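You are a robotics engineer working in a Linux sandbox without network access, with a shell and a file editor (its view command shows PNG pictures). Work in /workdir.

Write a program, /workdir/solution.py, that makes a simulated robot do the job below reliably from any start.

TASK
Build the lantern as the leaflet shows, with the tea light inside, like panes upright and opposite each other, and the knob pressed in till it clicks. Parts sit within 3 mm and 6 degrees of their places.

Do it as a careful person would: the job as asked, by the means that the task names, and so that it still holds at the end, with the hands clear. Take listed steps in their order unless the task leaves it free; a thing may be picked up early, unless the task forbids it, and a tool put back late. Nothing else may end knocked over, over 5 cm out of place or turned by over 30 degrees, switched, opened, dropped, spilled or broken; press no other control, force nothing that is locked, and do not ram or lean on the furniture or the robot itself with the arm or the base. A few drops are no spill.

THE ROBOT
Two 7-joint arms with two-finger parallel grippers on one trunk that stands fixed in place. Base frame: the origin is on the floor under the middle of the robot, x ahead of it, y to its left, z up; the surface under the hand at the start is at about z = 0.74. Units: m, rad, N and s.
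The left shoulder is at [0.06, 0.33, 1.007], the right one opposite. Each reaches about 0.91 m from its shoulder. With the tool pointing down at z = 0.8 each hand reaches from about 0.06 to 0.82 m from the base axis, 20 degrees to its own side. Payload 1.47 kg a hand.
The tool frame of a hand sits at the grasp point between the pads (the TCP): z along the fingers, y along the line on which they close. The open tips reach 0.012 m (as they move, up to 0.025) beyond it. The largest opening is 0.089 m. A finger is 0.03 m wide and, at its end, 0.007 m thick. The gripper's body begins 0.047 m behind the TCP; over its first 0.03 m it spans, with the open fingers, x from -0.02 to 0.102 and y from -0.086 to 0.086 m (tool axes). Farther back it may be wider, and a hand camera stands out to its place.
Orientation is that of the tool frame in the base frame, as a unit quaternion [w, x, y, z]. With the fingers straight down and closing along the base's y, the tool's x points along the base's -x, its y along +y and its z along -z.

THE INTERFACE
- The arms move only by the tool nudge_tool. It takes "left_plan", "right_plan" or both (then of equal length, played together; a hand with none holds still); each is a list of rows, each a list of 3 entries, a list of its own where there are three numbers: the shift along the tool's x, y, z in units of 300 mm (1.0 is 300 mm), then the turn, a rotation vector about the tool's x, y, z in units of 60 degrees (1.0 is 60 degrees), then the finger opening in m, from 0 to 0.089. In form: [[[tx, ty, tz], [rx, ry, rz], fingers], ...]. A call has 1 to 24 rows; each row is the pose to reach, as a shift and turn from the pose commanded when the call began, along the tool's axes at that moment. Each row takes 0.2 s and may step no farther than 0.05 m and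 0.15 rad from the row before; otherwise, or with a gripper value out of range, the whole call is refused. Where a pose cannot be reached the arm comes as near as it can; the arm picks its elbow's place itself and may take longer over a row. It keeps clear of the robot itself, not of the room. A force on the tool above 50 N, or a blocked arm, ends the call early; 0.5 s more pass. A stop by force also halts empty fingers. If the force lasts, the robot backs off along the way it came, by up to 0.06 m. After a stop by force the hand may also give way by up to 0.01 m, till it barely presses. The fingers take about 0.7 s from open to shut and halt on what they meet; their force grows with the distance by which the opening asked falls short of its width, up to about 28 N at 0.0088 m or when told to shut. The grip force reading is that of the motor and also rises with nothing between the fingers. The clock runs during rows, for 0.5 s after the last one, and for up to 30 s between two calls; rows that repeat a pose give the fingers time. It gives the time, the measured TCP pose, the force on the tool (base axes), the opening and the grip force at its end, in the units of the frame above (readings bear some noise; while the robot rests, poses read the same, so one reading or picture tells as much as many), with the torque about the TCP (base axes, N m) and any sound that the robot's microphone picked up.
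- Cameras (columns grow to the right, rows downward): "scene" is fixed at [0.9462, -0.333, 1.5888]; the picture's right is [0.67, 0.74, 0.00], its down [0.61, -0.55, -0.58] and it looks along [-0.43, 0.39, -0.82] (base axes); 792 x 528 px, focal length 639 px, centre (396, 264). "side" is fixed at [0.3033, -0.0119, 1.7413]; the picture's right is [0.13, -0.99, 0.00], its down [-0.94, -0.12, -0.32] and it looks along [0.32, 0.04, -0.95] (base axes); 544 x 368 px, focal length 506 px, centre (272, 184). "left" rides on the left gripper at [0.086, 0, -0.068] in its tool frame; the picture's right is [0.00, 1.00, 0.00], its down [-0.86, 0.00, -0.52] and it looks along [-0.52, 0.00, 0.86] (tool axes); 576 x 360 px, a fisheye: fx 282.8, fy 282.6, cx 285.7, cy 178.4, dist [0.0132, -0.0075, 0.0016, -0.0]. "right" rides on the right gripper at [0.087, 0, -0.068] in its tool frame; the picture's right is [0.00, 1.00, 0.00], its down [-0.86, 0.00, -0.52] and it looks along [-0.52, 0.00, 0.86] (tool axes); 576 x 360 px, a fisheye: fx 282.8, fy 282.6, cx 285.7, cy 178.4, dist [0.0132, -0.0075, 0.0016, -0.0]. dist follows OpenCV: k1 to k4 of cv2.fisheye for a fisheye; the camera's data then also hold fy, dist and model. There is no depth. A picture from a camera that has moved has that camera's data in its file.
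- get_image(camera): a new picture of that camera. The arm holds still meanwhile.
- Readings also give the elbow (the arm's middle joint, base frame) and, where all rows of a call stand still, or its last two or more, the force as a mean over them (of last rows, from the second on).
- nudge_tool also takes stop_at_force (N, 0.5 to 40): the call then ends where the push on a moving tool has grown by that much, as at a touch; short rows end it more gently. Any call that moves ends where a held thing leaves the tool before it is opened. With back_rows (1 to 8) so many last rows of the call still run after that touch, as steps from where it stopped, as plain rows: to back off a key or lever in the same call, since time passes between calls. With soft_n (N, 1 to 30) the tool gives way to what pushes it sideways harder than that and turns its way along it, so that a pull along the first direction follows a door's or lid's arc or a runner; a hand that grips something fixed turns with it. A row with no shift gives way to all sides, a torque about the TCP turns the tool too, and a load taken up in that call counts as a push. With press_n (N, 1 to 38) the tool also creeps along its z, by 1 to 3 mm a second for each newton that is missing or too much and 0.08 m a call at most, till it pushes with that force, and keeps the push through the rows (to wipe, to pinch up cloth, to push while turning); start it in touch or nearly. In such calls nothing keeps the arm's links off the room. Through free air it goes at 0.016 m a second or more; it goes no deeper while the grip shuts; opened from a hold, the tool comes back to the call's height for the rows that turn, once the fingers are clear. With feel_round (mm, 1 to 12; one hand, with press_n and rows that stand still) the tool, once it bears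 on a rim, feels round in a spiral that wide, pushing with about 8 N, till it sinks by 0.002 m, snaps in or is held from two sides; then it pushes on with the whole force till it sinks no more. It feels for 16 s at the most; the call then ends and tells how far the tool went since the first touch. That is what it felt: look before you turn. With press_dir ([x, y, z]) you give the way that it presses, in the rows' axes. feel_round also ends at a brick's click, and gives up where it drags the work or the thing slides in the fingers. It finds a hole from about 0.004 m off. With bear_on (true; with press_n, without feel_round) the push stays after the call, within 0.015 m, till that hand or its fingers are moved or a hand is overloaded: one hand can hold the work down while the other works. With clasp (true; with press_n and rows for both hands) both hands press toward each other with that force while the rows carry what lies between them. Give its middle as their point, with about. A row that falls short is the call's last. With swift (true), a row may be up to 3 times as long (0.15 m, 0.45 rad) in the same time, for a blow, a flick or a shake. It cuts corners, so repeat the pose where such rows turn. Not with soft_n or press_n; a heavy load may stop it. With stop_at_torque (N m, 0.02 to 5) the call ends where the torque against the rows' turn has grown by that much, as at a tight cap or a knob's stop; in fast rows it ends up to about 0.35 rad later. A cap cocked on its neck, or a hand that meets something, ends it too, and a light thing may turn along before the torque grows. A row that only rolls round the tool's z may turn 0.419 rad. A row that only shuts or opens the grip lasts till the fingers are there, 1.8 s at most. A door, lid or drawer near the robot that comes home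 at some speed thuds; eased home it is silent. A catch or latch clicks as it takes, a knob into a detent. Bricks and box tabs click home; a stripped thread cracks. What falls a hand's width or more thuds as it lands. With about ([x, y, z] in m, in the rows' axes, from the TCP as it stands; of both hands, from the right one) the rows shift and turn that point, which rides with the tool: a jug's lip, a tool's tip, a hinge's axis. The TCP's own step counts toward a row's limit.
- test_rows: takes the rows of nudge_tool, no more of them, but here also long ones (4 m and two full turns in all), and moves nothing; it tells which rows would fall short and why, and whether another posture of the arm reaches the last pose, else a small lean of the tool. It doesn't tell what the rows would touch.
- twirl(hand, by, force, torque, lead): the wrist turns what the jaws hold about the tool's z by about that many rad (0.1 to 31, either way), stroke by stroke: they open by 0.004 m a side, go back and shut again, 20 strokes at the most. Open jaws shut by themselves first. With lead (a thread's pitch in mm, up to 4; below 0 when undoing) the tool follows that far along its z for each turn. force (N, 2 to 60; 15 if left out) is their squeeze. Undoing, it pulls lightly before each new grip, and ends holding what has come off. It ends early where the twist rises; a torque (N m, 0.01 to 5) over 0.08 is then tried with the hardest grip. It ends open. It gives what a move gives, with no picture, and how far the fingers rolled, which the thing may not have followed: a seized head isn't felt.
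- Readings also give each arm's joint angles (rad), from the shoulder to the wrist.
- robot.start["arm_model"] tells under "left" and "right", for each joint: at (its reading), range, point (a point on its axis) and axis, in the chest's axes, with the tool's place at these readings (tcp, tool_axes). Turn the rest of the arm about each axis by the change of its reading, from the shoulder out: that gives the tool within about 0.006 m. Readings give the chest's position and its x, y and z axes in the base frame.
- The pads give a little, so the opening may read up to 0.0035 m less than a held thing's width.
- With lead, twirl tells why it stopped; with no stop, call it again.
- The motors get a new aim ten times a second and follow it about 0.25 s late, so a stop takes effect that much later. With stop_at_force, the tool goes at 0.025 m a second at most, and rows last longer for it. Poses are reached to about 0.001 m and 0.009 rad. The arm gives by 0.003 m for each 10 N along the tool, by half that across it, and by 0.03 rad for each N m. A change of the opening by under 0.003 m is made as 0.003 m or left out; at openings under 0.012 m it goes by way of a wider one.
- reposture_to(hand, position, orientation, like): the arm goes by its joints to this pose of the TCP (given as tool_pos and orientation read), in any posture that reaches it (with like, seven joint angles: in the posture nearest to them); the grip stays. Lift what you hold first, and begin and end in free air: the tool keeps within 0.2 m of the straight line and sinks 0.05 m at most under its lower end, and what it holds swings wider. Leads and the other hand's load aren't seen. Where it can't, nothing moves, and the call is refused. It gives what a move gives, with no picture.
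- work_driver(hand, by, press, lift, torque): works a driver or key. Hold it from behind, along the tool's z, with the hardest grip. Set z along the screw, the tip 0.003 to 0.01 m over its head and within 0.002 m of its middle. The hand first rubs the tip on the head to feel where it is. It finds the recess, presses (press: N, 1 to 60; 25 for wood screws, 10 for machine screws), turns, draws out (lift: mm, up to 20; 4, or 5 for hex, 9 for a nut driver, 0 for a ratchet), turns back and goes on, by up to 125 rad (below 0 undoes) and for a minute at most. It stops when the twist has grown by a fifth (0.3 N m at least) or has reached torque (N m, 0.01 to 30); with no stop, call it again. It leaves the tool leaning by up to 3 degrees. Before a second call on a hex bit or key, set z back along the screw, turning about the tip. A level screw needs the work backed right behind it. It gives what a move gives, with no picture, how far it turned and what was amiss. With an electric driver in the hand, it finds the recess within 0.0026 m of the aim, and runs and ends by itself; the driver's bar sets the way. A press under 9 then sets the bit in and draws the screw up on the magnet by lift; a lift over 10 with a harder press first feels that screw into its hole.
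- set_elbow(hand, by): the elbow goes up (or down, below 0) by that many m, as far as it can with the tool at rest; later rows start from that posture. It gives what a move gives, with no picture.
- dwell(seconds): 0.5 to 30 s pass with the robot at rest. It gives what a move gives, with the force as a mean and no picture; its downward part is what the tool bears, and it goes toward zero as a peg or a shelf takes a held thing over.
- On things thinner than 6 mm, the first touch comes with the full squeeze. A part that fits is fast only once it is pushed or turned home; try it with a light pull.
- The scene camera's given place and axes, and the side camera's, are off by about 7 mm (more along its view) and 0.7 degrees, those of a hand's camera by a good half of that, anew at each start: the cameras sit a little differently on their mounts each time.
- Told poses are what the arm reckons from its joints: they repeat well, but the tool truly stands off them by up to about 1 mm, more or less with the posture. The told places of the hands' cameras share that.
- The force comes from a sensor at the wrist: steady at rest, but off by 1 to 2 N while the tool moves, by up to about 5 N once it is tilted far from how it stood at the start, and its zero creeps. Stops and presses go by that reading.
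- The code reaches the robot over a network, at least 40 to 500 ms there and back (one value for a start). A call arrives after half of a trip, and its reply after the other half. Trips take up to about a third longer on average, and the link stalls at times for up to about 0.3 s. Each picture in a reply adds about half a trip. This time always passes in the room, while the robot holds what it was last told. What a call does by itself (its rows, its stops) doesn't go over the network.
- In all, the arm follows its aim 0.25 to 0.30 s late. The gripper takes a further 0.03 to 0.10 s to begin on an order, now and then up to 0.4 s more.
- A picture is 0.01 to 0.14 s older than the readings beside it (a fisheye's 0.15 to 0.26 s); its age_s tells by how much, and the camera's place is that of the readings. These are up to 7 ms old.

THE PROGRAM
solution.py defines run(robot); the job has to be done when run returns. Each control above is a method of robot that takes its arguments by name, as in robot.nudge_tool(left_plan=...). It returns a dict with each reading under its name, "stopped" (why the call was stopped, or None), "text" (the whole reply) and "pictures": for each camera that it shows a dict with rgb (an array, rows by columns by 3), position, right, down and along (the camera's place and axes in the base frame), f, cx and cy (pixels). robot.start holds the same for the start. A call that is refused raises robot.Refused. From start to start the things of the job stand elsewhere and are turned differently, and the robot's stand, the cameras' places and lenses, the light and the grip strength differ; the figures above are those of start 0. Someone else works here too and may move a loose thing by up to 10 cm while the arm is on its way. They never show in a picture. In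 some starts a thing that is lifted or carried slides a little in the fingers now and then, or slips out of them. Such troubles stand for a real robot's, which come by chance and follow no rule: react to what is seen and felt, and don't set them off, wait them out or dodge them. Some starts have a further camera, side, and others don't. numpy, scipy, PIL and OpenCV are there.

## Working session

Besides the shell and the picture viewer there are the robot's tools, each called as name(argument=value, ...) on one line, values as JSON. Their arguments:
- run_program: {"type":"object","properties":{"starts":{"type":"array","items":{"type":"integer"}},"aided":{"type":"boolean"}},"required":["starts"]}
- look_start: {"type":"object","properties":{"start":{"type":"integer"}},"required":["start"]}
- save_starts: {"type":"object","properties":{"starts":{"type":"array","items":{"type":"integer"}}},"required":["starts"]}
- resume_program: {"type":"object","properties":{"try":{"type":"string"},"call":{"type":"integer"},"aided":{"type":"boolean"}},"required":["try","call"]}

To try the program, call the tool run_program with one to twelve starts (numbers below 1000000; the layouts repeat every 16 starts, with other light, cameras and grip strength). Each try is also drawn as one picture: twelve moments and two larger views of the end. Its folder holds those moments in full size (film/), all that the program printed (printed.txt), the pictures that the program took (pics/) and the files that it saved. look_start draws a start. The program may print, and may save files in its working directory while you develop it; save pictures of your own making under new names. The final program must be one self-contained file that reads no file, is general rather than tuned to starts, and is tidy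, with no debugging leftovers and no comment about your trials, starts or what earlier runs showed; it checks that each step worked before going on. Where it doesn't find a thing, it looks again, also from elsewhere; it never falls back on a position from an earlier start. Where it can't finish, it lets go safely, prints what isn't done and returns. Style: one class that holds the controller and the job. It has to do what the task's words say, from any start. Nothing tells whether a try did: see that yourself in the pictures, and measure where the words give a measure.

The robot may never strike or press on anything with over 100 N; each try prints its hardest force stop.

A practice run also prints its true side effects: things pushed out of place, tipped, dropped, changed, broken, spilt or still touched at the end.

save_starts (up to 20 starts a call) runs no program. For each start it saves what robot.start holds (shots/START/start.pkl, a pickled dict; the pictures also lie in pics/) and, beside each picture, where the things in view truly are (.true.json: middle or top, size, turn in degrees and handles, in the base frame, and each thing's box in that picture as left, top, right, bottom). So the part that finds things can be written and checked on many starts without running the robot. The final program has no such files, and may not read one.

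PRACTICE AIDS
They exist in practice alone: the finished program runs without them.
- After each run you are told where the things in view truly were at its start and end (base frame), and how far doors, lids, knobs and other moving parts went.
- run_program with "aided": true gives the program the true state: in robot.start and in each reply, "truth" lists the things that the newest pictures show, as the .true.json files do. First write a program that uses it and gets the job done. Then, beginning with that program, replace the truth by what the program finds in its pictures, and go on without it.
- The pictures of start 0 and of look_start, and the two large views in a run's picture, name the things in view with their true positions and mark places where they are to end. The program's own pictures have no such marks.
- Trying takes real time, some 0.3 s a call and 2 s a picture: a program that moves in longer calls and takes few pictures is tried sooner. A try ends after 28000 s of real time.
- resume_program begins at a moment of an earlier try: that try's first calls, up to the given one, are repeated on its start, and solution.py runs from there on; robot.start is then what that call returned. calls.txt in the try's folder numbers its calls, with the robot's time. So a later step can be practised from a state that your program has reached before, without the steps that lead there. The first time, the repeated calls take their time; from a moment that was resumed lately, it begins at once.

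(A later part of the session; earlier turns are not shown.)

```bash
cd /workdir; cat src/30_vision.py src/40_arm.py
```

```text
FINGER = shape((slab(30, 7, -19, 0, (0, 3.5)), BLACK, BLACK), (slab(30, 12.5, -43, -19, (0, 6.25)), BLACK, BLACK),
               (slab(30, 16, -43, -42, (0, 8)) + slab(30, 43, -70, -62, (0, 21.5)), BLACK, BLACK))
PALM = shape((slab(42, 104, -80, -47), BLACK, BLACK), (slab(84, 116, -160, -75, corner=20), BLACK, BLACK),
             (slab(32, 50, -135, -80, (-50, 0)), BLACK, BLACK), (lathed((52, -300), (52, -160), sides=8), BLACK, BLACK))
CAMERA = shape((slab(84, 70, -115, -47, (62, 0)), BLACK, BLACK))


def gripper(tool, opening, camera=True):
    finger = pose((0, opening / 2, finger_tip(opening)))
    pieces = [(FINGER, tool @ finger), (FINGER, tool @ yawed(180) @ finger), (PALM, tool)] + [(CAMERA, tool)] * camera
    return [Record(shape=form, pose=where) for form, where in pieces]


def sigmoid(x):
    return 1 / (1 + np.exp(-np.clip(x, -30, 30)))


def read_colours(view, rgb):
    """Gives a view its picture, balanced on the table's colour, and each pixel's likeness to each material."""
    height, width = rgb.shape[:2]
    eye = view.pose[:3, 3]
    rays = rays_of(view, np.stack(np.mgrid[1:height:3, 1:width:3][::-1], -1))
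    hidden = np.isfinite(cast(view.rig, eye, rays.reshape(-1, 3))[0]).reshape(rays.shape[:2])
    hidden |= rays @ view.pose[:3, 2] < 0.5
    ground = eye + rays * ((TABLE - eye[2]) / np.minimum(rays[..., 2:], -0.01))
    smooth = cv2.GaussianBlur(rgb.astype(np.float32), (0, 0), 0.8) + 0.5
    logs = np.log(smooth[1::3, 1::3])
    chroma, tint = logs[..., ::2] - logs[..., 1:2], np.array([0.02, -0.1])
    bare = ~hidden & (logs[..., 1] > np.percentile(logs[..., 1], 90) - 0.9)
    near = bare & (abs(ground[..., 0] - 570) < 200) & (abs(ground[..., 1]) < 600)
    for window in (0.11, 0.05, 0.03):
        alike = norm(chroma - tint, axis=-1) < window
        alike &= near if (near & alike).sum() > 300 else bare
        tint = np.median(chroma[alike], 0) if alike.any() else tint
    table = np.exp((np.median(logs[..., 1][alike]) if alike.any() else 5) + np.insert(tint, 1, 0)).astype(np.float32)
    view.image = rgb / table
    view.hidden = cv2.resize(ndimage.binary_dilation(hidden).astype(np.uint8), (width, height)) > 0
    logs = np.log(smooth / table + 0.05)
    level = logs[..., 1]
    r, b = logs[..., 0] - level, logs[..., 2] - level
    red, green = sigmoid((r + 0.55 * b - 0.27) / 0.025), sigmoid((-r - 0.15 * b - 0.07) / 0.015)
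    brass = sigmoid((-b - 0.39) / 0.03) * sigmoid((level + 0.95) / 0.08) * (1 - green)
    wood = sigmoid((r - 0.3 * b - 0.125) / 0.018) * (1 - red) * (1 - green) * (1 - brass)
    pale = sigmoid((level - 3 * b - 3.45 * r + 0.48) / 0.08)
    black = sigmoid((-level - 1.75) / 0.12)
    plain = np.clip(1 - wood - red - green - brass, 0, 1) * sigmoid((level + 1) / 0.1)
    weight = cv2.resize(plain, None, fx=0.25, fy=0.25, interpolation=cv2.INTER_AREA) + 1e-4
    around = cv2.GaussianBlur(weight * cv2.resize(level, weight.shape[::-1]), (0, 0), 7) / cv2.GaussianBlur(weight, (0, 0), 7)
    white = plain * sigmoid((level - cv2.resize(around, (width, height)) + 3 * (r + b) - 0.14) / 0.05)
    view.belief = np.stack([wood * pale, wood * (1 - pale) * (1 - black), red, green, white, brass, plain, black], -1)


def in_picture(view, pixels, margin=4):
    return ((pixels > margin) & (pixels < np.array(view.image.shape[1::-1]) - 1 - margin)).all(-1)


def look_up(table, pixels, *channel):
    columns = np.clip(pixels[..., 0].round().astype(int), 0, table.shape[1] - 1)
    return table[(np.clip(pixels[..., 1].round().astype(int), 0, table.shape[0] - 1), columns, *channel)]


def expected_edges(view, thing, scenery):
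    """The edge samples of a thing that part two materials in a view: points, normals and the two colours."""
    eye, edges = view.pose[:3, 3], thing.shape.edges
    sight = moved(inv(thing.pose), eye) - edges[:, :3]
    first, second = (sight * edges[:, 6:9]).sum(1) > 0, (sight * edges[:, 9:12]).sum(1) > 0
    edges = edges[(first != second) | (first & (edges[:, 12] != edges[:, 13]))]
    points = moved(thing.pose, edges[:, :3])
    pixels = project(view, points)
    along = project(view, moved(thing.pose, edges[:, :3] + 0.2 * edges[:, 3:6])) - pixels
    keep = in_picture(view, pixels, 6)
    points, pixels, normals = points[keep], pixels[keep], unit(along[keep])[:, ::-1] * (1, -1)
    probes = pixels[:, None] + np.array([0, -2.0, -0.5, 0.5, 2.0])[:, None] * normals[:, None]
    depth, colour = (a.reshape(-1, 5) for a in cast(scenery + view.rig, eye, rays_of(view, probes).reshape(-1, 3)))
    keep = ((depth[:, 0] > norm(points - eye, axis=1) - 0.7) & (colour[:, 1] == colour[:, 2])
            & (colour[:, 3] == colour[:, 4]) & (colour[:, 2] != colour[:, 3]) & (colour[:, 2:4].min(1) < PLAIN))
    return points[keep], normals[keep], colour[keep, 2:4]


def trace_edges(view, pixels, normals, colours, reach):
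    """Seeks each edge along its normal: the offset in pixels, its likeness to the one expected, its bright side."""
    steps = np.arange(-reach - 2, reach + 2.1, 0.5)
    line = pixels[:, None] + steps[:, None] * normals[:, None]
    profile = sum(sample(view.image, line + k * normals[:, None, ::-1] * (1, -1)) for k in (-1, 0, 1)) / 3
    slope = ndimage.gaussian_filter1d(profile, 1.3, axis=1, order=1, mode='nearest')
    strength = norm(slope, axis=2)
    before, after = (look_up(view.belief, line, colours[:, k:k + 1]) for k in (0, 1))
    known = colours < PLAIN
    likeness = np.maximum((before[:, :-8] - before[:, 8:]) * known[:, :1], (after[:, 8:] - after[:, :-8]) * known[:, 1:])
    middle = strength[:, 4:-4]
    peaks = (middle >= strength[:, 3:-5]) & (middle >= strength[:, 5:-3])
    score = np.clip(likeness, 0, 1) * peaks * np.sqrt(middle) * np.exp(-0.5 * (steps[4:-4] / (reach + 1)) ** 2)
    rows, best = np.arange(len(pixels)), score.argmax(1)
    a, b, c = (strength[rows, best + k] for k in (3, 4, 5))
    offset = steps[best + 4] + 0.25 * np.clip((a - c) / np.minimum(a - 2 * b + c, -1e-9), -1, 1)
    return offset, (likeness * peaks)[rows, best], np.sign(slope[rows, best + 4].sum(1))


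def fit(group, scenery, views, spread, reaches=(6, 3, 2), axes=None, mount=None):
    """Moves a group of things as one until their edges lie on those in the views.

    spread is the doubt about the present pose: shifts and turns in the given axes. With mount, the
    camera's seat on the hand is adjusted as well. Returns the share of edge samples that agree.
    """
    if axes is None:
        axes = pose(moved(group[0].pose, group[0].shape.middle))
    scenery = group + [thing for thing in scenery if not among(thing, group)]
    starts = [inv(axes) @ thing.pose for thing in group]
    stiffness = 1 / np.r_[spread, 0.3, (4, 4, 8, 0.8, 0.8, 0.8) if mount is not None else [1e-6] * 6] ** 2
    state, support = np.zeros(13), 0.0
    for reach in reaches:
        centre, marks = axes @ pose(state[:3], state[3:6]), []
        for view in views:
            found = [expected_edges(view, thing, scenery) for thing in group]
            points, normals, colours = (np.concatenate(column) for column in zip(*found))
            if len(points) > 3:
                pixels = project(view, points)
                offset, likeness, bright = trace_edges(view, pixels, normals, colours, reach)
                marks.append((view, moved(inv(centre), points), normals, (pixels * normals).sum(1) + offset,
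                              np.clip(likeness * 2 - 0.3, 0, 1), bright))
        if not marks:
            return 0.0
        for scale in np.geomspace(reach / 2, reach / 5, 4):
            matrix, vector, agree = np.diag(stiffness), -stiffness * state, []
            for view, local, normals, seen, trust, bright in marks:
                points = moved(centre, local)
                across = (project(view, points + 0.1 * np.eye(4, 3, -1)[:, None]) * normals).sum(2)
                miss, gradient = seen - across[0] - state[6] * bright, (across[1:] - across[0]).T / 0.1
                levers = [np.radians(np.cross(points - about[:3, 3], gradient)) for about in (centre, view.pose)]
                rows = np.c_[gradient @ axes[:3, :3], levers[0] @ axes[:3, :3], bright,
                             -gradient @ view.pose[:3, :3], -levers[1] @ view.pose[:3, :3]]
                weight = trust / (1 + (miss / scale) ** 2) ** 1.5 * min(1, 25 / len(miss)) / 0.2 ** 2
                matrix += rows.T @ (rows * weight[:, None])
                vector += rows.T @ (miss * weight)
                agree.append((trust > 0.3) & (abs(miss) < 1.1))
            state += np.linalg.solve(matrix, vector)
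            centre, support = axes @ pose(state[:3], state[3:6]), np.concatenate(agree)
            for view in views if mount is not None else ():
                view.pose = view.told @ mount @ pose(state[7:10], state[10:])
        for thing, start in zip(group, starts):
            thing.pose = centre @ start
    if mount is not None:
        mount[:] = mount @ pose(state[7:10], state[10:])
    return support.sum() / (len(support) + 4)


def visible(view, points, scenery):
    sight = points - view.pose[:3, 3]
    return in_picture(view, project(view, points)) & (
        cast(scenery + view.rig, view.pose[:3, 3], unit(sight))[0] > norm(sight, axis=1) - 1)


def filling(thing, scenery, views):
    """The share of a thing's visible skin that has the colour it should have, and how much of its skin shows in all."""
    chosen = np.flatnonzero(thing.shape.tints < PLAIN)[:250]
    points, total, count = moved(thing.pose, thing.shape.skin[chosen]), 0.0, 1.0
    for view in views:
        facing = -(unit(points - view.pose[:3, 3]) * (thing.shape.normals[chosen] @ thing.pose[:3, :3].T)).sum(1)
        weight = np.clip(facing, 0, 1) * visible(view, points, scenery + [thing])
        total += weight @ look_up(view.belief, project(view, points), thing.shape.tints[chosen])
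        count += weight.sum()
    return total / count, count / len(chosen)


def carve(views, known, height, step=4.0):
    """For each material and each cell over the table that the known things don't hide: how well all views agree on it."""
    low, high = (340, -560, TABLE + 2), (860, 660, TABLE + height)
    cells = np.stack(np.meshgrid(*[np.arange(a, b, step, np.float32) for a, b in zip(low, high)], indexing='ij'), -1)
    points = cells.reshape(-1, 3)
    total, count = np.zeros((len(points), PLAIN), np.float32), np.zeros(len(points), np.float32)
    for view in views:
        shown = np.stack([cv2.dilate(view.belief[..., k], np.ones((3, 3))) for k in range(PLAIN)], -1)
        evidence = np.log(np.minimum(shown + 0.2 * (1 - view.belief[..., PLAIN:BLACK]) + 0.02, 1))
        rays = rays_of(view, 3.0 * np.stack(np.indices(view.hidden[::3, ::3].shape)[::-1], -1))
        depth = ndimage.minimum_filter(cast(known, view.pose[:3, 3], rays.reshape(-1, 3))[0].reshape(rays.shape[:2]), 2)
        ranges = norm(points - view.pose[:3, 3], axis=1)
        near = np.flatnonzero(ranges < 600)
        pixels = project(view, points[near])
        seen = in_picture(view, pixels, 1) & ~look_up(view.hidden, pixels) & (ranges[near] < look_up(depth, pixels / 3))
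        total[near[seen]] += look_up(evidence, pixels[seen])
        count[near[seen]] += 1
    agreement = np.exp(total / np.maximum(count, 1)[:, None]) * (count[:, None] >= 2)
    return Record(points=points, agreement=agreement, size=np.array(cells.shape[:3]), low=np.array(low), step=step)


def outline_scores(form, poses, views):
    """For many poses of a shape: how well its outline parts its own colour from the rest in the views."""
    probes, total, count = form.probes, 0.0, 25.0
    colours = probes[:, 15].astype(int)
    for view in views:
        eye = np.einsum('hji,hj->hi', poses[:, :3, :3], view.pose[:3, 3] - poses[:, :3, 3])
        first, second = (eye @ n.T > (n * probes[:, 6:9]).sum(1) for n in (probes[:, 9:12], probes[:, 12:15]))
        rows, columns = np.nonzero(np.where(probes[:, 16] > 0, first, first != second) & (norm(eye, axis=1) < 620)[:, None])
        inner, outer = (project(view, (probes[:, k:k + 3] @ poses[:, :3, :3].transpose(0, 2, 1))[rows, columns]
                                + poses[rows, :3, 3]) for k in (0, 3))
        seen = in_picture(view, outer, 1) & ~look_up(view.hidden, inner)
        own = look_up(view.belief, inner, colours[columns])
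        total += np.bincount(rows, seen * own * (1 - 0.9 * look_up(view.belief, outer, colours[columns])), len(poses))
        count += np.bincount(rows, seen, len(poses))
    return total / count


def propose(space, name, attitudes):
    """Poses at which a thing lies within carved space; attitudes are (turn, height of its origin or None)."""
    form = shape_of(name, attitudes[0][0])
    tints = sorted(set(form.tints[form.tints < PLAIN]), key=lambda tint: -(form.skin[form.tints == tint] @ attitudes[0][0][2, :3]).max())
    strides = np.array([space.size[1] * space.size[2], space.size[2], 1])
    seeds = np.flatnonzero(space.agreement[:, tints[0]] > 0.3)
    cells, poses, scores = np.stack(np.unravel_index(seeds, space.size), 1), [np.zeros((0, 4, 4))], [[]]
    for turn, height in attitudes:
        skin, shown = moved(turn, form.skin), form.normals @ turn[2, :3] > -0.5
        own = np.flatnonzero(shown & (form.tints == tints[0]))
        crown = own[norm((skin[own] - (*skin.mean(0)[:2], skin[own, 2].max() - 7)) * (0.1, 0.1, 1), axis=1).argmin()]
        inner = np.concatenate([np.flatnonzero(shown & (form.tints == tint))[:50 // len(tints)] for tint in tints])
        origins = space.points[seeds] - skin[crown]
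        if height is None:
            chosen = np.flatnonzero(origins[:, 2] + skin[:, 2].min() > TABLE - 5)
            chosen = chosen[::len(chosen) * len(attitudes) // 600000 + 1]
        else:
            chosen = np.flatnonzero(abs(origins[:, 2] - height) <= space.step / 2)
            origins[:, 2] = height
        at = cells[chosen, None] + ((skin[inner] - skin[crown]) / space.step).round().astype(int)
        score = space.agreement[np.clip(at, 0, space.size - 1) @ strides, form.tints[inner]].mean(1)
        poses.append(np.tile(turn, ((score > 0.25).sum(), 1, 1)))
        poses[-1][:, :3, 3] = origins[chosen[score > 0.25]]
        scores.append(score[score > 0.25])
    scores = np.concatenate(scores)
    return np.concatenate(poses)[np.argsort(-scores - 0.25 * np.random.default_rng(0).random(len(scores)))[:20000]]


def best_poses(form, poses, views, count, jitter):
    """The few distinct poses that suit the views best, each improved by random trials of the given size."""
    draw, scores, result = np.random.default_rng(0), outline_scores(form, poses, views), []
    middles = poses[:, :3, :3] @ form.middle + poses[:, :3, 3]
    while len(result) < count and len(scores) and scores.max() > 0.08:
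        best = poses[scores.argmax()]
        scores[norm(middles - moved(best, form.middle), axis=1) < 14] = 0
        for size in (1, 0.7, 0.4):
            steps = np.r_[np.zeros((1, 6)), draw.normal(size=(50, 6))] * jitter * size
            trials, middle = np.tile(np.eye(4), (len(steps), 1, 1)), pose(moved(best, form.middle))
            trials[:, :3, :3], trials[:, :3, 3] = Rotation.from_rotvec(steps[:, 3:], degrees=True).as_matrix(), steps[:, :3]
            trials = middle @ trials @ inv(middle) @ best
            marks = outline_scores(form, trials, views)
            best = trials[marks.argmax()]
        result.append((marks.max(), best))
    return [best for _, best in sorted(result, key=lambda entry: -entry[0])]


def groove_turn(post, scenery, views):
    """The turn about a post's length that brings its own x and y onto its two grooved faces, and how sure that is."""
    across, heights, marks = np.arange(-6.5, 6.6, 0.5), np.arange(8, 100, 4.0), np.zeros(4)
    face = np.stack(np.broadcast_arrays(9.0, across, heights[:, None]), -1)
    for view, side in itertools.product(views, range(4)):
        frame = post.pose @ yawed(90 * side)
        points = moved(frame, face)
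        sight = moved(inv(frame), view.pose[:3, 3]) - (9, 0, 70)
        clear = visible(view, points[:, 3::10].reshape(-1, 3), scenery).reshape(len(heights), -1).all(1)
        pixels = project(view, points[clear])
        if clear.sum() >= 8 and sight[0] > 0.15 * norm(sight):
            profile = np.log(np.maximum(sample(view.image, pixels), 0) + 0.05)
            flanks = profile[:, :5].mean(1, keepdims=True) + profile[:, -5:].mean(1, keepdims=True)
            stripe = norm(np.median(profile[:, 8:-8] - flanks / 2, 0), axis=1).max()
            width = norm(pixels[:, -1] - pixels[:, 0], axis=1).mean()
            marks[side] += np.clip(np.log(stripe / 0.25 + 1e-3), -1, 1) * min(1, width / 16) ** 2
    pairs = marks + np.roll(marks, -1)
    return 90 * pairs.argmax(), pairs.max() - np.sort(pairs)[-2]


def upside_down(pane, scenery, views):
    """Whether a pane's motif points down: spots that it should cover have the pane's colour, and their mirror images don't."""
    mark = 0.0
    for view in views:
        sight = unit(moved(inv(pane.pose), view.pose[:3, 3]) - pane.shape.middle)
        spots = np.array([(side * x, 1.5 * np.sign(sight[1]), z) for x, z in MOTIFS[pane.kind] for side in (-1, 1)])
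        pairs = moved(pane.pose, [spots, (0, 0, 104) + spots * (1, 1, -1)])
        coloured = look_up(view.belief, project(view, pairs), pane.shape.tints[0])
        seen = visible(view, pairs[0], scenery) & visible(view, pairs[1], scenery)
        mark += abs(sight[1]) * np.mean(seen * (coloured[0] - coloured[1]))
    return mark > 0.1


def arm_of(start, hand):
    """The arm's kinematic chain in the base frame."""
    model, chest = start['arm_model'][hand], pose(np.array(start['chest position']) * 1000)
    chest[:3, :3] = np.array(start['chest axes']).T
    tool = pose(np.array(model['tcp']) * 1000)
    tool[:3, :3] = Rotation.from_matrix(np.array(model['tool_axes']).T).as_matrix()
    return Record(at=np.array(model['at']), limits=np.array(model['range']), tool=chest @ tool,
                  points=moved(chest, np.array(model['point']) * 1000), axes=unit(np.array(model['axis']) @ chest[:3, :3].T))


def forward(arm, joints):
    """Tool poses, joint places and joint axes for rows of joint angles."""
    turn, shift, points, axes = np.tile(np.eye(3), (len(joints), 1, 1)), 0, [], []
    for k in range(7):
        points.append(turn @ arm.points[k] + shift)
        axes.append(turn @ arm.axes[k])
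        cross, angle = np.cross(np.eye(3), arm.axes[k]), (joints[:, k] - arm.at[k])[:, None, None]
        turn = turn @ (np.eye(3) + np.sin(angle) * cross + (1 - np.cos(angle)) * (cross @ cross))
        shift = points[-1] - turn @ arm.points[k]
    tools = np.tile(np.eye(4), (len(joints), 1, 1))
    tools[:, :3, :3], tools[:, :3, 3] = turn @ arm.tool[:3, :3], turn @ arm.tool[:3, 3] + shift
    return tools, np.stack(points, 1), np.stack(axes, 1)


def limbs(arm, joints):
    """For rows of joint angles: balls (x, y, z, radius) that fill the arm, the hand and its camera."""
    tools, points, axes = forward(arm, joints)
    knots = np.stack([points[:, 0], points[:, 2], points[:, 3], points[:, 4] + 342 * axes[:, 4], points[:, 4],
                      points[:, 6] + 97 * axes[:, 6], points[:, 6], tools[:, :3] @ (0, 0, -90, 1),
                      tools[:, :3] @ (86, 0, -75, 1), tools[:, :3, 3]], 1)
    radii = np.broadcast_to(np.array([85, 85, 85, 75, 75, 70, 55, 55, 35, 25])[:, None], (len(joints), 10, 1))
    return ndimage.zoom(np.concatenate([knots, radii], 2), (1, 4.6, 1), order=1)


def solve_from(arm, goals, joints):
    """Joint angles for tool poses, sought from the given ones; rows are NaN where a pose is out of easy reach."""
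    joints, ease = joints.copy(), np.array([1, 1, 0.05, 1, 0.6, 1, 1])
    for _ in range(22):
        tools, points, axes = forward(arm, joints)
        miss = np.c_[(goals - tools)[:, :3, 3] / 300,
                     np.radians(turn_of(goals[:, :3, :3] @ tools[:, :3, :3].transpose(0, 2, 1)))]
        rates = np.concatenate([np.cross(axes, tools[:, None, :3, 3] - points) / 300, axes], 2) * ease[:, None]
        step = ease * (rates @ np.linalg.solve(rates.transpose(0, 2, 1) @ rates + 3e-4 * np.eye(6), miss[..., None]))[..., 0]
        joints += step / np.maximum(1, abs(step).max(1, keepdims=True) / 0.4)
        joints[:, 3] = np.maximum(joints[:, 3], 0.5)
    good = (norm(miss, axis=1) < 0.003) & (joints[:, 3] > 0.62)
    good &= ((joints > arm.limits[:, 0] + 0.12) & (joints < arm.limits[:, 1] - 0.12)).all(1)
    return np.where(good[:, None], joints, np.nan)


def solve(arm, goals):
    """Joint angles for tool poses with the elbow up, trying a few postures in turn."""
    result = np.full((len(goals), 7), np.nan)
    outward = goals[:, :3, 3] - 200 * goals[:, :3, 2] - arm.points[0]
    for swivel, wrist in ((0, 0), (0, 1.1), (0, -1.1), (0.6, 0), (-0.6, 0)):
        todo = np.flatnonzero(np.isnan(result[:, 0]) & (norm(outward, axis=1) < 790))
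        if len(todo):
            joints = np.tile([0, 0.3, swivel, 1.7, wrist, 1.0, 0], (len(todo), 1))
            joints[:, 0] = np.arctan2(outward[todo, 1], outward[todo, 0]) * np.sign(arm.axes[0, 2]) - swivel
            tools, _, axes = forward(arm, joints)
            twist = Rotation.from_matrix(goals[todo, :3, :3] @ tools[:, :3, :3].transpose(0, 2, 1)).as_quat(True)
            joints[:, 6] = 2 * np.arctan2((twist[:, :3] * axes[:, 6]).sum(1), twist[:, 3])
            result[todo] = solve_from(arm, goals[todo], joints)
    return result


def strain(joints):
    """The cost of postures: stretched, twisted or near the end of the wrist's turn."""
    return (25 * np.maximum(0, 0.95 - joints[..., 3]) + 5 * abs(joints[..., 2]) + 3 * abs(joints[..., 4])
            + 15 * np.maximum(0, abs(joints[..., 6]) - 2.5))


def downward(yaw, pitch=0, at=(0, 0, 0)):
    """A tool pose with the fingers down; at yaw 0 its camera is on the robot's side."""
    return yawed(yaw, at) @ pose(turn=(0, 180 + pitch, 0))


def stroke(cost, axes, tip, yaw, pitch, way, rise=0.0):
    """A move of the shut fingers, their lowest edge at tip in some axes. With a rise, they first feel for what is under them."""
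    tool = axes @ downward(yaw, pitch, np.add(tip, (0, 0, 15 * np.sin(np.radians(abs(pitch)))))) @ raised(-finger_tip(0))
    return Record(cost=cost, tool=tool, way=way, rise=rise)


def lean_of(tools):
    return np.degrees(np.arccos(np.clip(-tools[..., 2, 2], -1, 1)))


def thinned(way, shift, turn):
    """Poses picked from a dense way, with steps up to the given sizes, and shorter ones near its ends."""
    left = np.cumsum(np.r_[0, norm(np.diff(way[::-1, :3, 3], axis=0), axis=1)])[::-1]
    picked = [way[0]]
    for before, tool, rest in zip(way, way[1:], left[1:]):
        longest = min(shift, 12 + 0.4 * min(rest, left[0] - rest))
        if norm((tool - picked[-1])[:3, 3]) > longest or norm(turn_of(inv(tool) @ picked[-1])) > turn:
            picked.append(before)
    return picked[1:] + [way[-1]]


def gap_between(pieces, obstacles, limit=30.0, table=TABLE):
    """The least distance from some things to the table and to other things."""
    gap = limit
    for piece in pieces:
        form, centre = piece.shape, moved(piece.pose, piece.shape.middle)
        if centre[2] - form.radius < table + gap:
            gap = min(gap, (form.skin @ piece.pose[2, :3]).min() + piece.pose[2, 3] - table)
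        for other in obstacles:
            if norm(moved(other.pose, other.shape.middle) - centre) < form.radius + other.shape.radius + gap:
                points = moved(inv(piece.pose) @ other.pose, other.shape.skin)
                points = points[((points > form.low - limit) & (points < form.high + limit)).all(1)]
                gap = min(gap, distance(form, points).min()) if len(points) else gap
    return gap


def overreach(pieces):
    """How far things reach into the back of the table, where the leaflet and the boxes stand."""
    points = np.vstack([moved(piece.pose, piece.shape.skin[:150]) for piece in pieces])
    return max(0, (points[:, 0] - 770 - 0.35 * (points[:, 2] - TABLE))[points[:, 2] < TABLE + 290].max(initial=0))
```

```bash
cd /workdir; cat src/50_class.py
```

```text
class LanternBuilder:
    """Drives the robot through the leaflet. A step that goes wrong raises RuntimeError and is begun afresh."""

    def __init__(self, robot):
        self.robot, self.reading = robot, robot.start
        self.arms = {hand: arm_of(robot.start, hand) for hand in HANDS}
        self.aim = {hand: self.tool(hand) for hand in HANDS}
        self.jaws = {hand: min(89.0, self.width(hand)) for hand in HANDS}
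        self.mount = {hand: np.eye(4) for hand in HANDS}
        self.held, self.errand, self.dice = dict.fromkeys(HANDS), None, np.random.default_rng(0)
        self.things, self.homes, self.base, self.focus = [], [], None, None
        self.calibrated = self.surveyed = self.settled = self.clicked = self.finished = False
        self.slots = [Record(kind=name, pose=where, part=None) for name, where in LEAFLET]
        self.setbacks = [0] * (len(self.slots) + 1)

    # ---- Readings and motion

    def tool(self, hand):
        result = pose(np.array(self.reading[hand + '_tool_pos']) * 1000)
        result[:3, :3] = Rotation.from_quat(np.roll(self.reading[hand + '_orientation'], -1)).as_matrix()
        return result

    def width(self, hand):
        return self.reading[hand + '_width'] * 1000

    def joints(self, hand):
        return np.array(self.reading[hand + '_joint angles'])

    def note(self, hand, reading, goal):
        """Takes in the reply to a move. Returns whether the hand got to its goal."""
        self.reading = reading
        self.clicked |= 'snap' in reading['text'] or 'click' in reading['text']
        error = inv(goal) @ self.tool(hand)
        arrived = not reading['stopped'] and norm(error[:3, 3]) < 4 and norm(turn_of(error)) < 2.5
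        self.aim[hand] = goal @ pose(error[:3, 3] / 2, turn_of(error) / 2) if arrived else self.tool(hand)
        for side, part in self.held.items():
            if part is not None:
                part.pose = self.tool(side) @ part.grip
                part.shape, self.focus = shape_of(part.kind, part.pose), part.pose[:2, 3]
                if self.width(side) < max(part.width - 6, part.width / 3):
                    self.held[side], self.things = None, self.scenery(part)
                    raise RuntimeError(f'the {part.kind} slipped out of the fingers')
        return arrived

    def follow(self, hand, way, **options):
        """Leads a hand through a list of poses. Returns whether it got to the last."""
        for first in range(0, len(way), 24):
            rows = inv(self.aim[hand]) @ np.array(way[first:first + 24])
            plan = [[(row[:3, 3] / 300).tolist(), (turn_of(row) / 60).tolist(), self.jaws[hand] / 1000] for row in rows]
            reading = self.robot.nudge_tool(**{hand + '_plan': plan}, **options)
            if not self.note(hand, reading, self.aim[hand] @ rows[-1]):
                return False
        return True

    def line(self, start, goal, step):
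        turn, shift = turn_of(inv(start) @ goal), (goal - start)[:3, 3]
        count = int(max(norm(shift) / step, norm(turn) / 6)) + 1
        return [pose(shift * share) @ start @ pose(turn=turn * share) for share in np.arange(1, count + 1) / count]

    def straight(self, hand, goal, step=15, **options):
        way = self.line(self.aim[hand], goal, step)
        return self.follow(hand, way + way[-1:] * (not options), **options)

    def set_jaws(self, hand, opening):
        self.jaws[hand] = float(opening)
        self.follow(hand, [self.aim[hand]] * 3)

    # ---- Keeping clear

    def scenery(self, without=None):
        return [thing for thing in self.things if thing is not without]

    def obstacles(self, hand, without=None):
        other = other_hand(hand)
        return [thing for thing in self.scenery(without) if thing is not self.held[hand]] + gripper(
            self.tool(other), self.width(other))

    def clearance(self, hand, tool, opening):
        part = self.held[hand]
        load = [Record(shape=part.shape, pose=raised(-sag) @ tool @ part.grip) for sag in {0, KINDS[part.kind].sag}] if part else []
        return gap_between(gripper(tool, self.width(hand) if part else opening) + load, self.obstacles(hand))

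    def elbow_room(self, hand, joints, drop=0):
        """For rows of joint angles: the gap to the other arm, also when that has sunk by drop."""
        other = other_hand(hand)
        theirs = limbs(self.arms[other], self.joints(other)[None])[0]
        theirs, own = np.vstack([theirs - (0, 0, drop * share, 0) for share in (0, 0.5, 1)]), limbs(self.arms[hand], joints)[:, :, None]
        return (norm(own[..., :3] - theirs[:, :3], axis=-1) - own[..., 3] - theirs[:, 3]).min((1, 2))

    def route(self, hand, goal, berth):
        """The lowest way to a pose that gives all things a berth, as tool poses; None if there is none."""
        arm, start, now = self.arms[hand], self.tool(hand), self.joints(hand)
        ends = np.r_[solve(arm, goal[None]), solve_from(arm, goal[None], now[None])]
        costs = np.nan_to_num(strain(ends) + 2 * abs(ends - now).max(1), nan=1e9)
        opening = max(self.width(hand), self.jaws[hand])
        tight = [(tool[:3, 3], self.clearance(hand, tool, opening) - 2) for tool in (start, goal)]
        spill = 25 + max(overreach(gripper(tool, opening)) for tool in (start, goal))
        room = min(5, self.elbow_room(hand, now[None])[0] - 5)

        def clear(tool):
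            margin = min(berth, *[gap + 0.25 * norm(tool[:3, 3] - at) for at, gap in tight])
            return self.clearance(hand, tool, opening) >= margin and overreach(gripper(tool, opening)) < spill

        for aside, end in itertools.product((0, 120, 240), ends[np.argsort(costs)][np.sort(costs) < 1e9]):
            for level in min(start[2, 3], goal[2, 3]) + np.array([0, 20, 45, 75, 110, 160, 220, 290]):
                stops = [*self.climb(arm, start, now, level, aside), *self.climb(arm, goal, end, level, aside)[::-1]]
                if np.isnan(stops).any():
                    continue
                joints = np.vstack([np.linspace(a, b, int(abs(b - a).max() / 0.01) + 2) for a, b in zip(stops, stops[1:])])
                way = forward(arm, joints)[0]
                if self.elbow_room(hand, joints[::4]).min() > room and all(map(clear, thinned(way, 24, 6))):
                    return thinned(way, 45, 8) + [goal, goal]
        return None

    def climb(self, arm, tool, joints, level, aside):
        """Postures that raise a pose to a level, move it aside towards the arm's own side and draw it into reach."""
        shoulder = arm.points[0]
        shift = np.array([0, np.clip(shoulder[1] - tool[1, 3], -aside, aside), max(0, level - tool[2, 3])])
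        if not shift.any():
            return [joints]
        inward, count = unit((shoulder - tool[:3, 3]) * (1, 1, 0)), int(norm(shift) // 70) + 1
        trials = np.array([pose(inward * pull + shift * step / count) @ tool
                           for step in range(1, count + 1) for pull in range(0, 150, 15)])
        found = solve_from(arm, trials, np.tile(joints, (len(trials), 1))).reshape(count, -1, 7)
        return [joints, *[postures[np.isnan(postures[:, 0]).argmin()] for postures in found]]

    def reach(self, hand, goals):
        """Goes to the first of some poses that has a clear way. Returns whether it got to one."""
        for _ in range(3):
            way = next(filter(None, (self.route(hand, goal, berth) for berth in (25, 10, 4) for goal in goals)), None)
            if way is None or self.follow(hand, way):
                return way is not None
            if self.reading['stopped']:
                raise RuntimeError(f'the {hand} hand was held up on its way')
        return False

    def travel(self, hand, goal):
        if not self.reach(hand, [goal]):
            raise RuntimeError(f'the {hand} hand has no clear way')

    def resting_pose(self, hand):
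        side = 1 if hand == 'left' else -1
        return downward(180 + 60 * side, 0, (370, 540 * side, TABLE + 320))

    def park(self, hand):
        """Takes an empty hand out of the way; if the other one bars its way, that goes first."""
        for side in (hand, other_hand(hand), hand):
            if self.held[hand] is None and self.held[side] is None and not self.parked(hand):
                self.reach(side, [self.resting_pose(side)])

    def parked(self, hand):
        return norm((self.tool(hand) - self.resting_pose(hand))[:3, 3]) < 20

    def way_out(self, hand):
        """The direction in which to lift the held part: straight up, unless it lies aslant under something."""
        part, obstacles = self.held[hand], self.obstacles(hand)
        pieces = gripper(self.tool(hand), part.width) + [part]
        ways = [UP] + [moved(yawed(yaw) @ pose(turn=(0, slant, 0)), UP) for slant in (25, 50) for yaw in range(0, 360, 45)]

        def snags(way):
            return sum(gap_between([Record(shape=piece.shape, pose=pose(step * way) @ piece.pose) for piece in pieces], obstacles, 1)
                       < -0.3 for step in range(6, 100, 8))

        return min(ways, key=snags) if abs(part.pose[2, 2]) < 0.97 and snags(UP) else UP

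    def lift(self, hand, least, way=UP):
        """Raises the held part until it is clear of all things. The base is only eased off the table."""
        rise = next((rise for rise in range(least, 170, 10) if self.clearance(hand, pose(rise * way) @ self.aim[hand], 0) > 12), 35)
        self.straight(hand, pose(way * (1 if self.held[hand] is self.base else rise)) @ self.aim[hand], 6)

    def withdraw(self):
        """Frees the hands from whatever they are close to, and parks the empty ones."""
        for hand in HANDS:
            if self.held[hand]:
                self.lift(hand, 0)
            elif self.jaws[hand] == 0 or self.clearance(hand, self.tool(hand), self.width(hand)) < 12:
                self.set_jaws(hand, min(89, self.width(hand) + 8))
                self.straight(hand, raised(10) @ self.aim[hand] @ raised(-40), 8)
        for hand in HANDS:
            self.park(hand)

    def unfold(self, hand):
        """Takes an arm that is high above the table to its resting pose, with the elbow up and the wrist untwisted."""
        goal = self.resting_pose(hand)
        with contextlib.suppress(self.robot.Refused):
            self.note(hand, self.robot.reposture_to(
                hand=hand, position=(goal[:3, 3] / 1000).tolist(), like=solve(self.arms[hand], goal[None])[0].tolist(),
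                orientation=np.roll(Rotation.from_matrix(goal[:3, :3]).as_quat(), 1).tolist()), goal)

    # ---- Looking

    def look(self, hand):
        picture = self.robot.get_image(camera=hand)['pictures'][hand]
        told = pose(np.array(picture['position']) * 1000)
        told[:3, :3] = Rotation.from_matrix(np.array([picture[k] for k in ('right', 'down', 'along')]).T).as_matrix()
        view = Record(hand=hand, told=told, pose=told @ self.mount[hand], lens=np.r_[picture['dist'][::-1], 1],
                      focal=np.array([picture['f'], picture['fy']]), centre=np.array([picture['cx'], picture['cy']]),
                      rig=[piece for side in HANDS for piece in gripper(self.tool(side), self.width(side), side != hand)])
        read_colours(view, picture['rgb'])
        return view

    def vantages(self, hand, target, span, pitches=(12, 0, -14), views=(), subject=None, across=(0, 0, 0), floor=0, drop=0):
        """The best few tool poses from which the camera sees a point from about a range.

        It looks from other sides than the views did, and square to the direction across. The subject is in
        plain sight. The hand is no lower than floor, and leaves the other hand room to sink by drop.
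        """
        tools = np.array([downward(yaw, pitch, target) @ pose((-86, 0, 68) - np.array([-0.42, 0, 0.91]) * span * factor)
                          for yaw in range(0, 360, 20) for pitch in pitches for factor in (1, 1.25)])
        postures, eyes = solve(self.arms[hand], tools), tools[:, :3] @ (86, 0, -68, 1)
        costs = strain(postures) + 9 * abs(postures - self.joints(hand)).max(1) + 40 * np.log(norm(eyes - target, axis=1))
        costs += 70 * (unit((eyes - target) * (1, 1, 0)) @ across) ** 2
        room = self.elbow_room(hand, np.nan_to_num(postures), drop)
        costs += np.where(room < 15, np.nan, 0.7 * np.maximum(0, 70 - room))
        for view in views:
            apart = np.degrees(np.arccos(np.clip(unit(eyes - target) @ unit(view.pose[:3, 3] - target), -1, 1)))
            costs += 1.5 * np.maximum(0, 45 - apart)
        for k in np.flatnonzero(np.isfinite(costs)):
            if tools[k, 2, 3] < floor or self.clearance(hand, tools[k], 89) < 30 or overreach(gripper(tools[k], 89)) > 5:
                costs[k] = np.nan
            elif subject is not None:
                rays = moved(subject.pose, subject.shape.skin[:80]) - eyes[k]
                hidden = cast(self.obstacles(hand, subject), eyes[k], unit(rays))[0] < norm(rays, axis=1) - 2
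                weights = np.exp(-norm(rays + eyes[k] - target, axis=1) / 30)
                costs[k] += 120 * hidden @ weights / weights.sum()
        return tools[np.argsort(costs)[:min(6, np.isfinite(costs).sum())]]

    def observe(self, hand, target, spans, views=(), **wishes):
        """The given views and new pictures of a point, from one range after another."""
        views, self.jaws[hand] = list(views), 89.0
        for span in spans:
            if self.reach(hand, self.vantages(hand, target, span, views=views, **wishes)):
                views.append(self.look(hand))
        return views

    def inspect(self, hand, thing, spans=(190, 190), views=()):
        across = thing.pose[:3, :3] @ (0.8 * thing.kind.endswith('pane'), 0, 0.8 * (thing.kind == 'post'))
        return self.observe(hand, moved(thing.pose, thing.shape.middle), spans, views, subject=thing, across=across)

    def stretch(self, hand, point):
        return norm(point[..., :2] - self.arms[hand].points[0, :2], axis=-1)

    def free_hand(self, point):
        """The empty hand that is nearest to a point, with the other one out of its way."""
        hand = min(HANDS, key=lambda side: (self.held[side] is not None, self.stretch(side, point)))
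        self.park(other_hand(hand))
        return hand

    def overview(self, places, spans):
        """Pictures of places on the table from high above."""
        targets = [np.array([x, y, TABLE]) for x, y in places]
        return [view for at in targets for view in self.observe(self.free_hand(at), at, spans, floor=TABLE + min(spans) - 130)]

    def new_thing(self, name, where, doubt):
        return Record(kind=name, shape=shape_of(name, where), pose=where, doubt=doubt, snags=0)

    def measure(self, thing, views, reaches=(5, 3, 2), doubt=None):
        """Refines a thing's pose. Returns how well it then agrees with the views, from 0 to 1."""
        views = [view for view in views if norm((view.pose - thing.pose)[:3, 3]) < 560]
        support = fit([thing], self.things, views, thing.doubt if doubt is None else doubt, reaches)
        return support * min(1, filling(thing, self.scenery(thing), views)[0] / (0.4 if thing.kind == 'tea light' else 0.65))

    def overlaps(self, thing):
        points = moved(thing.pose, thing.shape.skin[:200])
        return any((distance(other.shape, moved(inv(other.pose), points))
                    < (3 if KINDS[other.kind] is KINDS[thing.kind] else -1)).mean() > 0.25 for other in self.things)

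    def hunches(self, name):
        """Poses at which a thing would be in its slot, or in a row with or under the posts and panes found so far."""
        poses = [self.base.pose @ slot.pose for slot in self.open_slots() if self.base and slot.kind == name]
        for thing in self.things:
            upright = thing.pose[2, 2] > 0.99
            if upright and thing.kind == 'post' and name == 'post block':
                poses += [levelled(thing.pose, TABLE) @ yawed(turn) @ pose((shift, 0, 0))
                          for turn in (0, 90) for shift in range(-104, 105, 52)]
            if upright and thing.kind.endswith('pane') and name == 'pane block':
                poses += [levelled(thing.pose, TABLE) @ yawed(90, (0, shift, 0)) for shift in range(-75, 76, 50)]
            if upright and thing.kind.endswith('pane') and name.endswith('pane'):
                poses += [levelled(thing.pose, TABLE + 5) @ pose((0, shift, 0)) for shift in range(-150, 151, 50)]
        return np.reshape(poses, (-1, 4, 4))

    def search(self, name, families, views, least):
        """Adds those things of a kind that show in the views. Each family holds likely poses and the doubt about them."""
        found = []
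        for poses, doubt in [family for family in families if len(family[0])]:
            form = shape_of(name, poses[0])
            for other in self.things:
                if other.kind in (name, 'frame', 'base') and len(poses):
                    middles = moved(inv(other.pose), poses[:, :3, :3] @ form.middle + poses[:, :3, 3])
                    poses = poses[distance(other.shape, middles) > (8 if other.kind == name or doubt != ANY_WAY else 0)]
            for where in best_poses(form, poses[:2500], views, self.missing(name) + 2, np.minimum(doubt, (2, 2, 2, 5, 5, 5))):
                thing = self.new_thing(name, where, doubt)
                found.append((self.measure(thing, views, (4, 2.5, 2)) - 0.06 * (doubt == ANY_WAY), thing))
        for agreement, thing in sorted(found, key=lambda entry: -entry[0]):
            if self.missing(name) > 0 and agreement > least and not self.overlaps(thing):
                self.things.append(thing)

    def missing(self, name):
        return KINDS[name].count - sum(thing.kind == name for thing in self.things)

    def wanted(self):
        return [name for name, spec in KINDS.items() if spec.rests and self.missing(name) > 0]

    def take_stock(self, views):
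        """Searches for all things that are not known: as they were laid out and, after a mishap, in any attitude."""
        known = list(self.things)
        space = carve(views, known, 200 if known else 132)
        for least in (0.3, 0.36, 0.45):
            for name in self.wanted():
                lean = 2 if name.endswith(' pane') or name == 'knob' else 0.3
                doubt = (3, 3, 0.5, lean, lean, 8)
                self.search(name, [(self.hunches(name), doubt)], views, least)
                if self.missing(name) > 0:
                    self.search(name, [(propose(space, name, KINDS[name].rests), doubt)]
                                + [(propose(space, name, attitudes), ANY_WAY) for attitudes in mishaps(name) if known], views, least)
            for thing in [thing for thing in self.things if not among(thing, known)][::-1]:
                if self.measure(thing, views, (4, 2.5, 2)) < 0.45:
                    self.things = self.scenery(thing)
        for frame in self.loose('frame'):
            if abs(frame.pose[2, 3] - TABLE - 14) < 3 and not among(frame, known):
                self.things = [thing for thing in self.things if thing.kind != 'frame rest']
                self.things.append(self.new_thing('frame rest', raised(-14) @ frame.pose, None))

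    def loose(self, name):
        return [thing for thing in self.things if thing.kind == name and not among(thing, self.lantern()[1:])]

    def confirm_loose(self, views):
        """Forgets the loose things that should show in the views and don't."""
        for thing in [thing for thing in self.things if thing.doubt and not among(thing, self.lantern() + list(self.held.values()))]:
            trial, others = Record(**vars(thing)), self.scenery(thing)
            if filling(thing, others, [view for view in views if norm((view.pose - thing.pose)[:3, 3]) < 480])[1] > 0.4:
                self.things = others
                if self.measure(trial, views) > 0.4:
                    self.things.append(thing)
                    thing.pose = thing.pose if abs(moved(trial.pose - thing.pose, thing.shape.skin)).max() < 2.5 else trial.pose

    def find_lantern(self, views):
        """Measures the lantern anew; if it has been moved, finds its base and takes the parts on it along."""
        group, before = self.lantern(), self.base.pose
        shown = filling(self.base, self.things, views)[1]
        if shown < 0.1 or fit(group, self.things, views, (3, 3, 0.3, 0.1, 0.1, 3)) > 0.45:
            return
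        self.things = [thing for thing in self.things if not among(thing, group)]
        poses = propose(carve(views, self.things, 15), 'base', KINDS['base'].rests)
        found = [before]
        for where in best_poses(SHAPES['base'], poses[norm((poses - before)[:, :3, 3], axis=1) < 140][:2500], views, 3, (3, 3, 0, 0, 0, 3)):
            found.append(min((where @ yawed(turn) for turn in QUARTERS), key=lambda trial: norm(turn_of(inv(before) @ trial))))
        self.things, marks = self.things + group, []
        for where in found:
            carry(group, where)
            marks.append((fit(group, self.things, views, (3, 3, 0.3, 0.1, 0.1, 3)), self.base.pose))
        carry(group, max(marks, key=lambda mark: mark[0])[1])

    def survey(self):
        """Brings the list of things up to date: looks where it last worked, then over ever more of the table."""
        self.withdraw()
        sweeps = [([(x + self.dice.uniform(-15, 15), y) for y in (450, 250, 50, -300, -100)], (400, 400)) for x in (600, 440, 730)]
        views = []
        for places, spans in [([self.focus], (400, 330, 330, 330, 400))] * (self.focus is not None) + sweeps:
            views = views[-14:] + self.overview(places, spans)
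            if not self.calibrated:
                self.calibrate(views)
            if self.base is not None:
                self.find_lantern(views)
                self.confirm_lantern(views)
            self.confirm_loose(views)
            self.take_stock(views)
            self.base = next((thing for thing in self.things if thing.kind == 'base'), None)
            if not self.wanted():
                break
        if self.base is None:
            raise RuntimeError('the base is not to be seen')
        self.surveyed = True

    def lantern(self):
        return [self.base] + [slot.part for slot in self.slots if slot.part is not None]

    def calibrate(self, views):
        """Finds how each camera really sits on its hand, from pictures of the base."""
        space = carve(views, [], 15)
        poses = propose(space, 'base', KINDS['base'].rests)[:2500]
        cells = ((poses[:, :3, 3] + (0, 0, 12) - space.low) / space.step).round().astype(int)
        solid = space.agreement[np.ravel_multi_index(cells.T, space.size, mode='clip'), LIGHT] > 0.4
        found = best_poses(SHAPES['base'], poses[solid], views, 3, (3, 3, 0, 0, 0, 3))
        if not found:
            raise RuntimeError('the base is not to be seen')
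        base = self.new_thing('base', found[0], None)
        for hand in HANDS[::-1]:
            self.park(other_hand(hand))
            close = self.observe(hand, moved(base.pose, (0, 0, 14)), (300, 240, 280, 240, 240), floor=TABLE + 175)
            mount, far = np.eye(4), [view for view in views if view.hand == hand]
            if len(close) < 3 or fit([base], [], close, (8, 8, 0.3, 0.1, 0.1, 4), (14, 9, 5, 3, 2, 2), mount=mount) < 0.75:
                raise RuntimeError('the pictures of the base disagree')
            for view in far:
                view.pose = view.told @ mount
            fit([base], [], close + far, (8, 8, 0.3, 0.1, 0.1, 4), (8, 5, 3, 2, 2), mount=mount)
            self.mount[hand] = mount
            views += close[::2]
        self.calibrated = True
```

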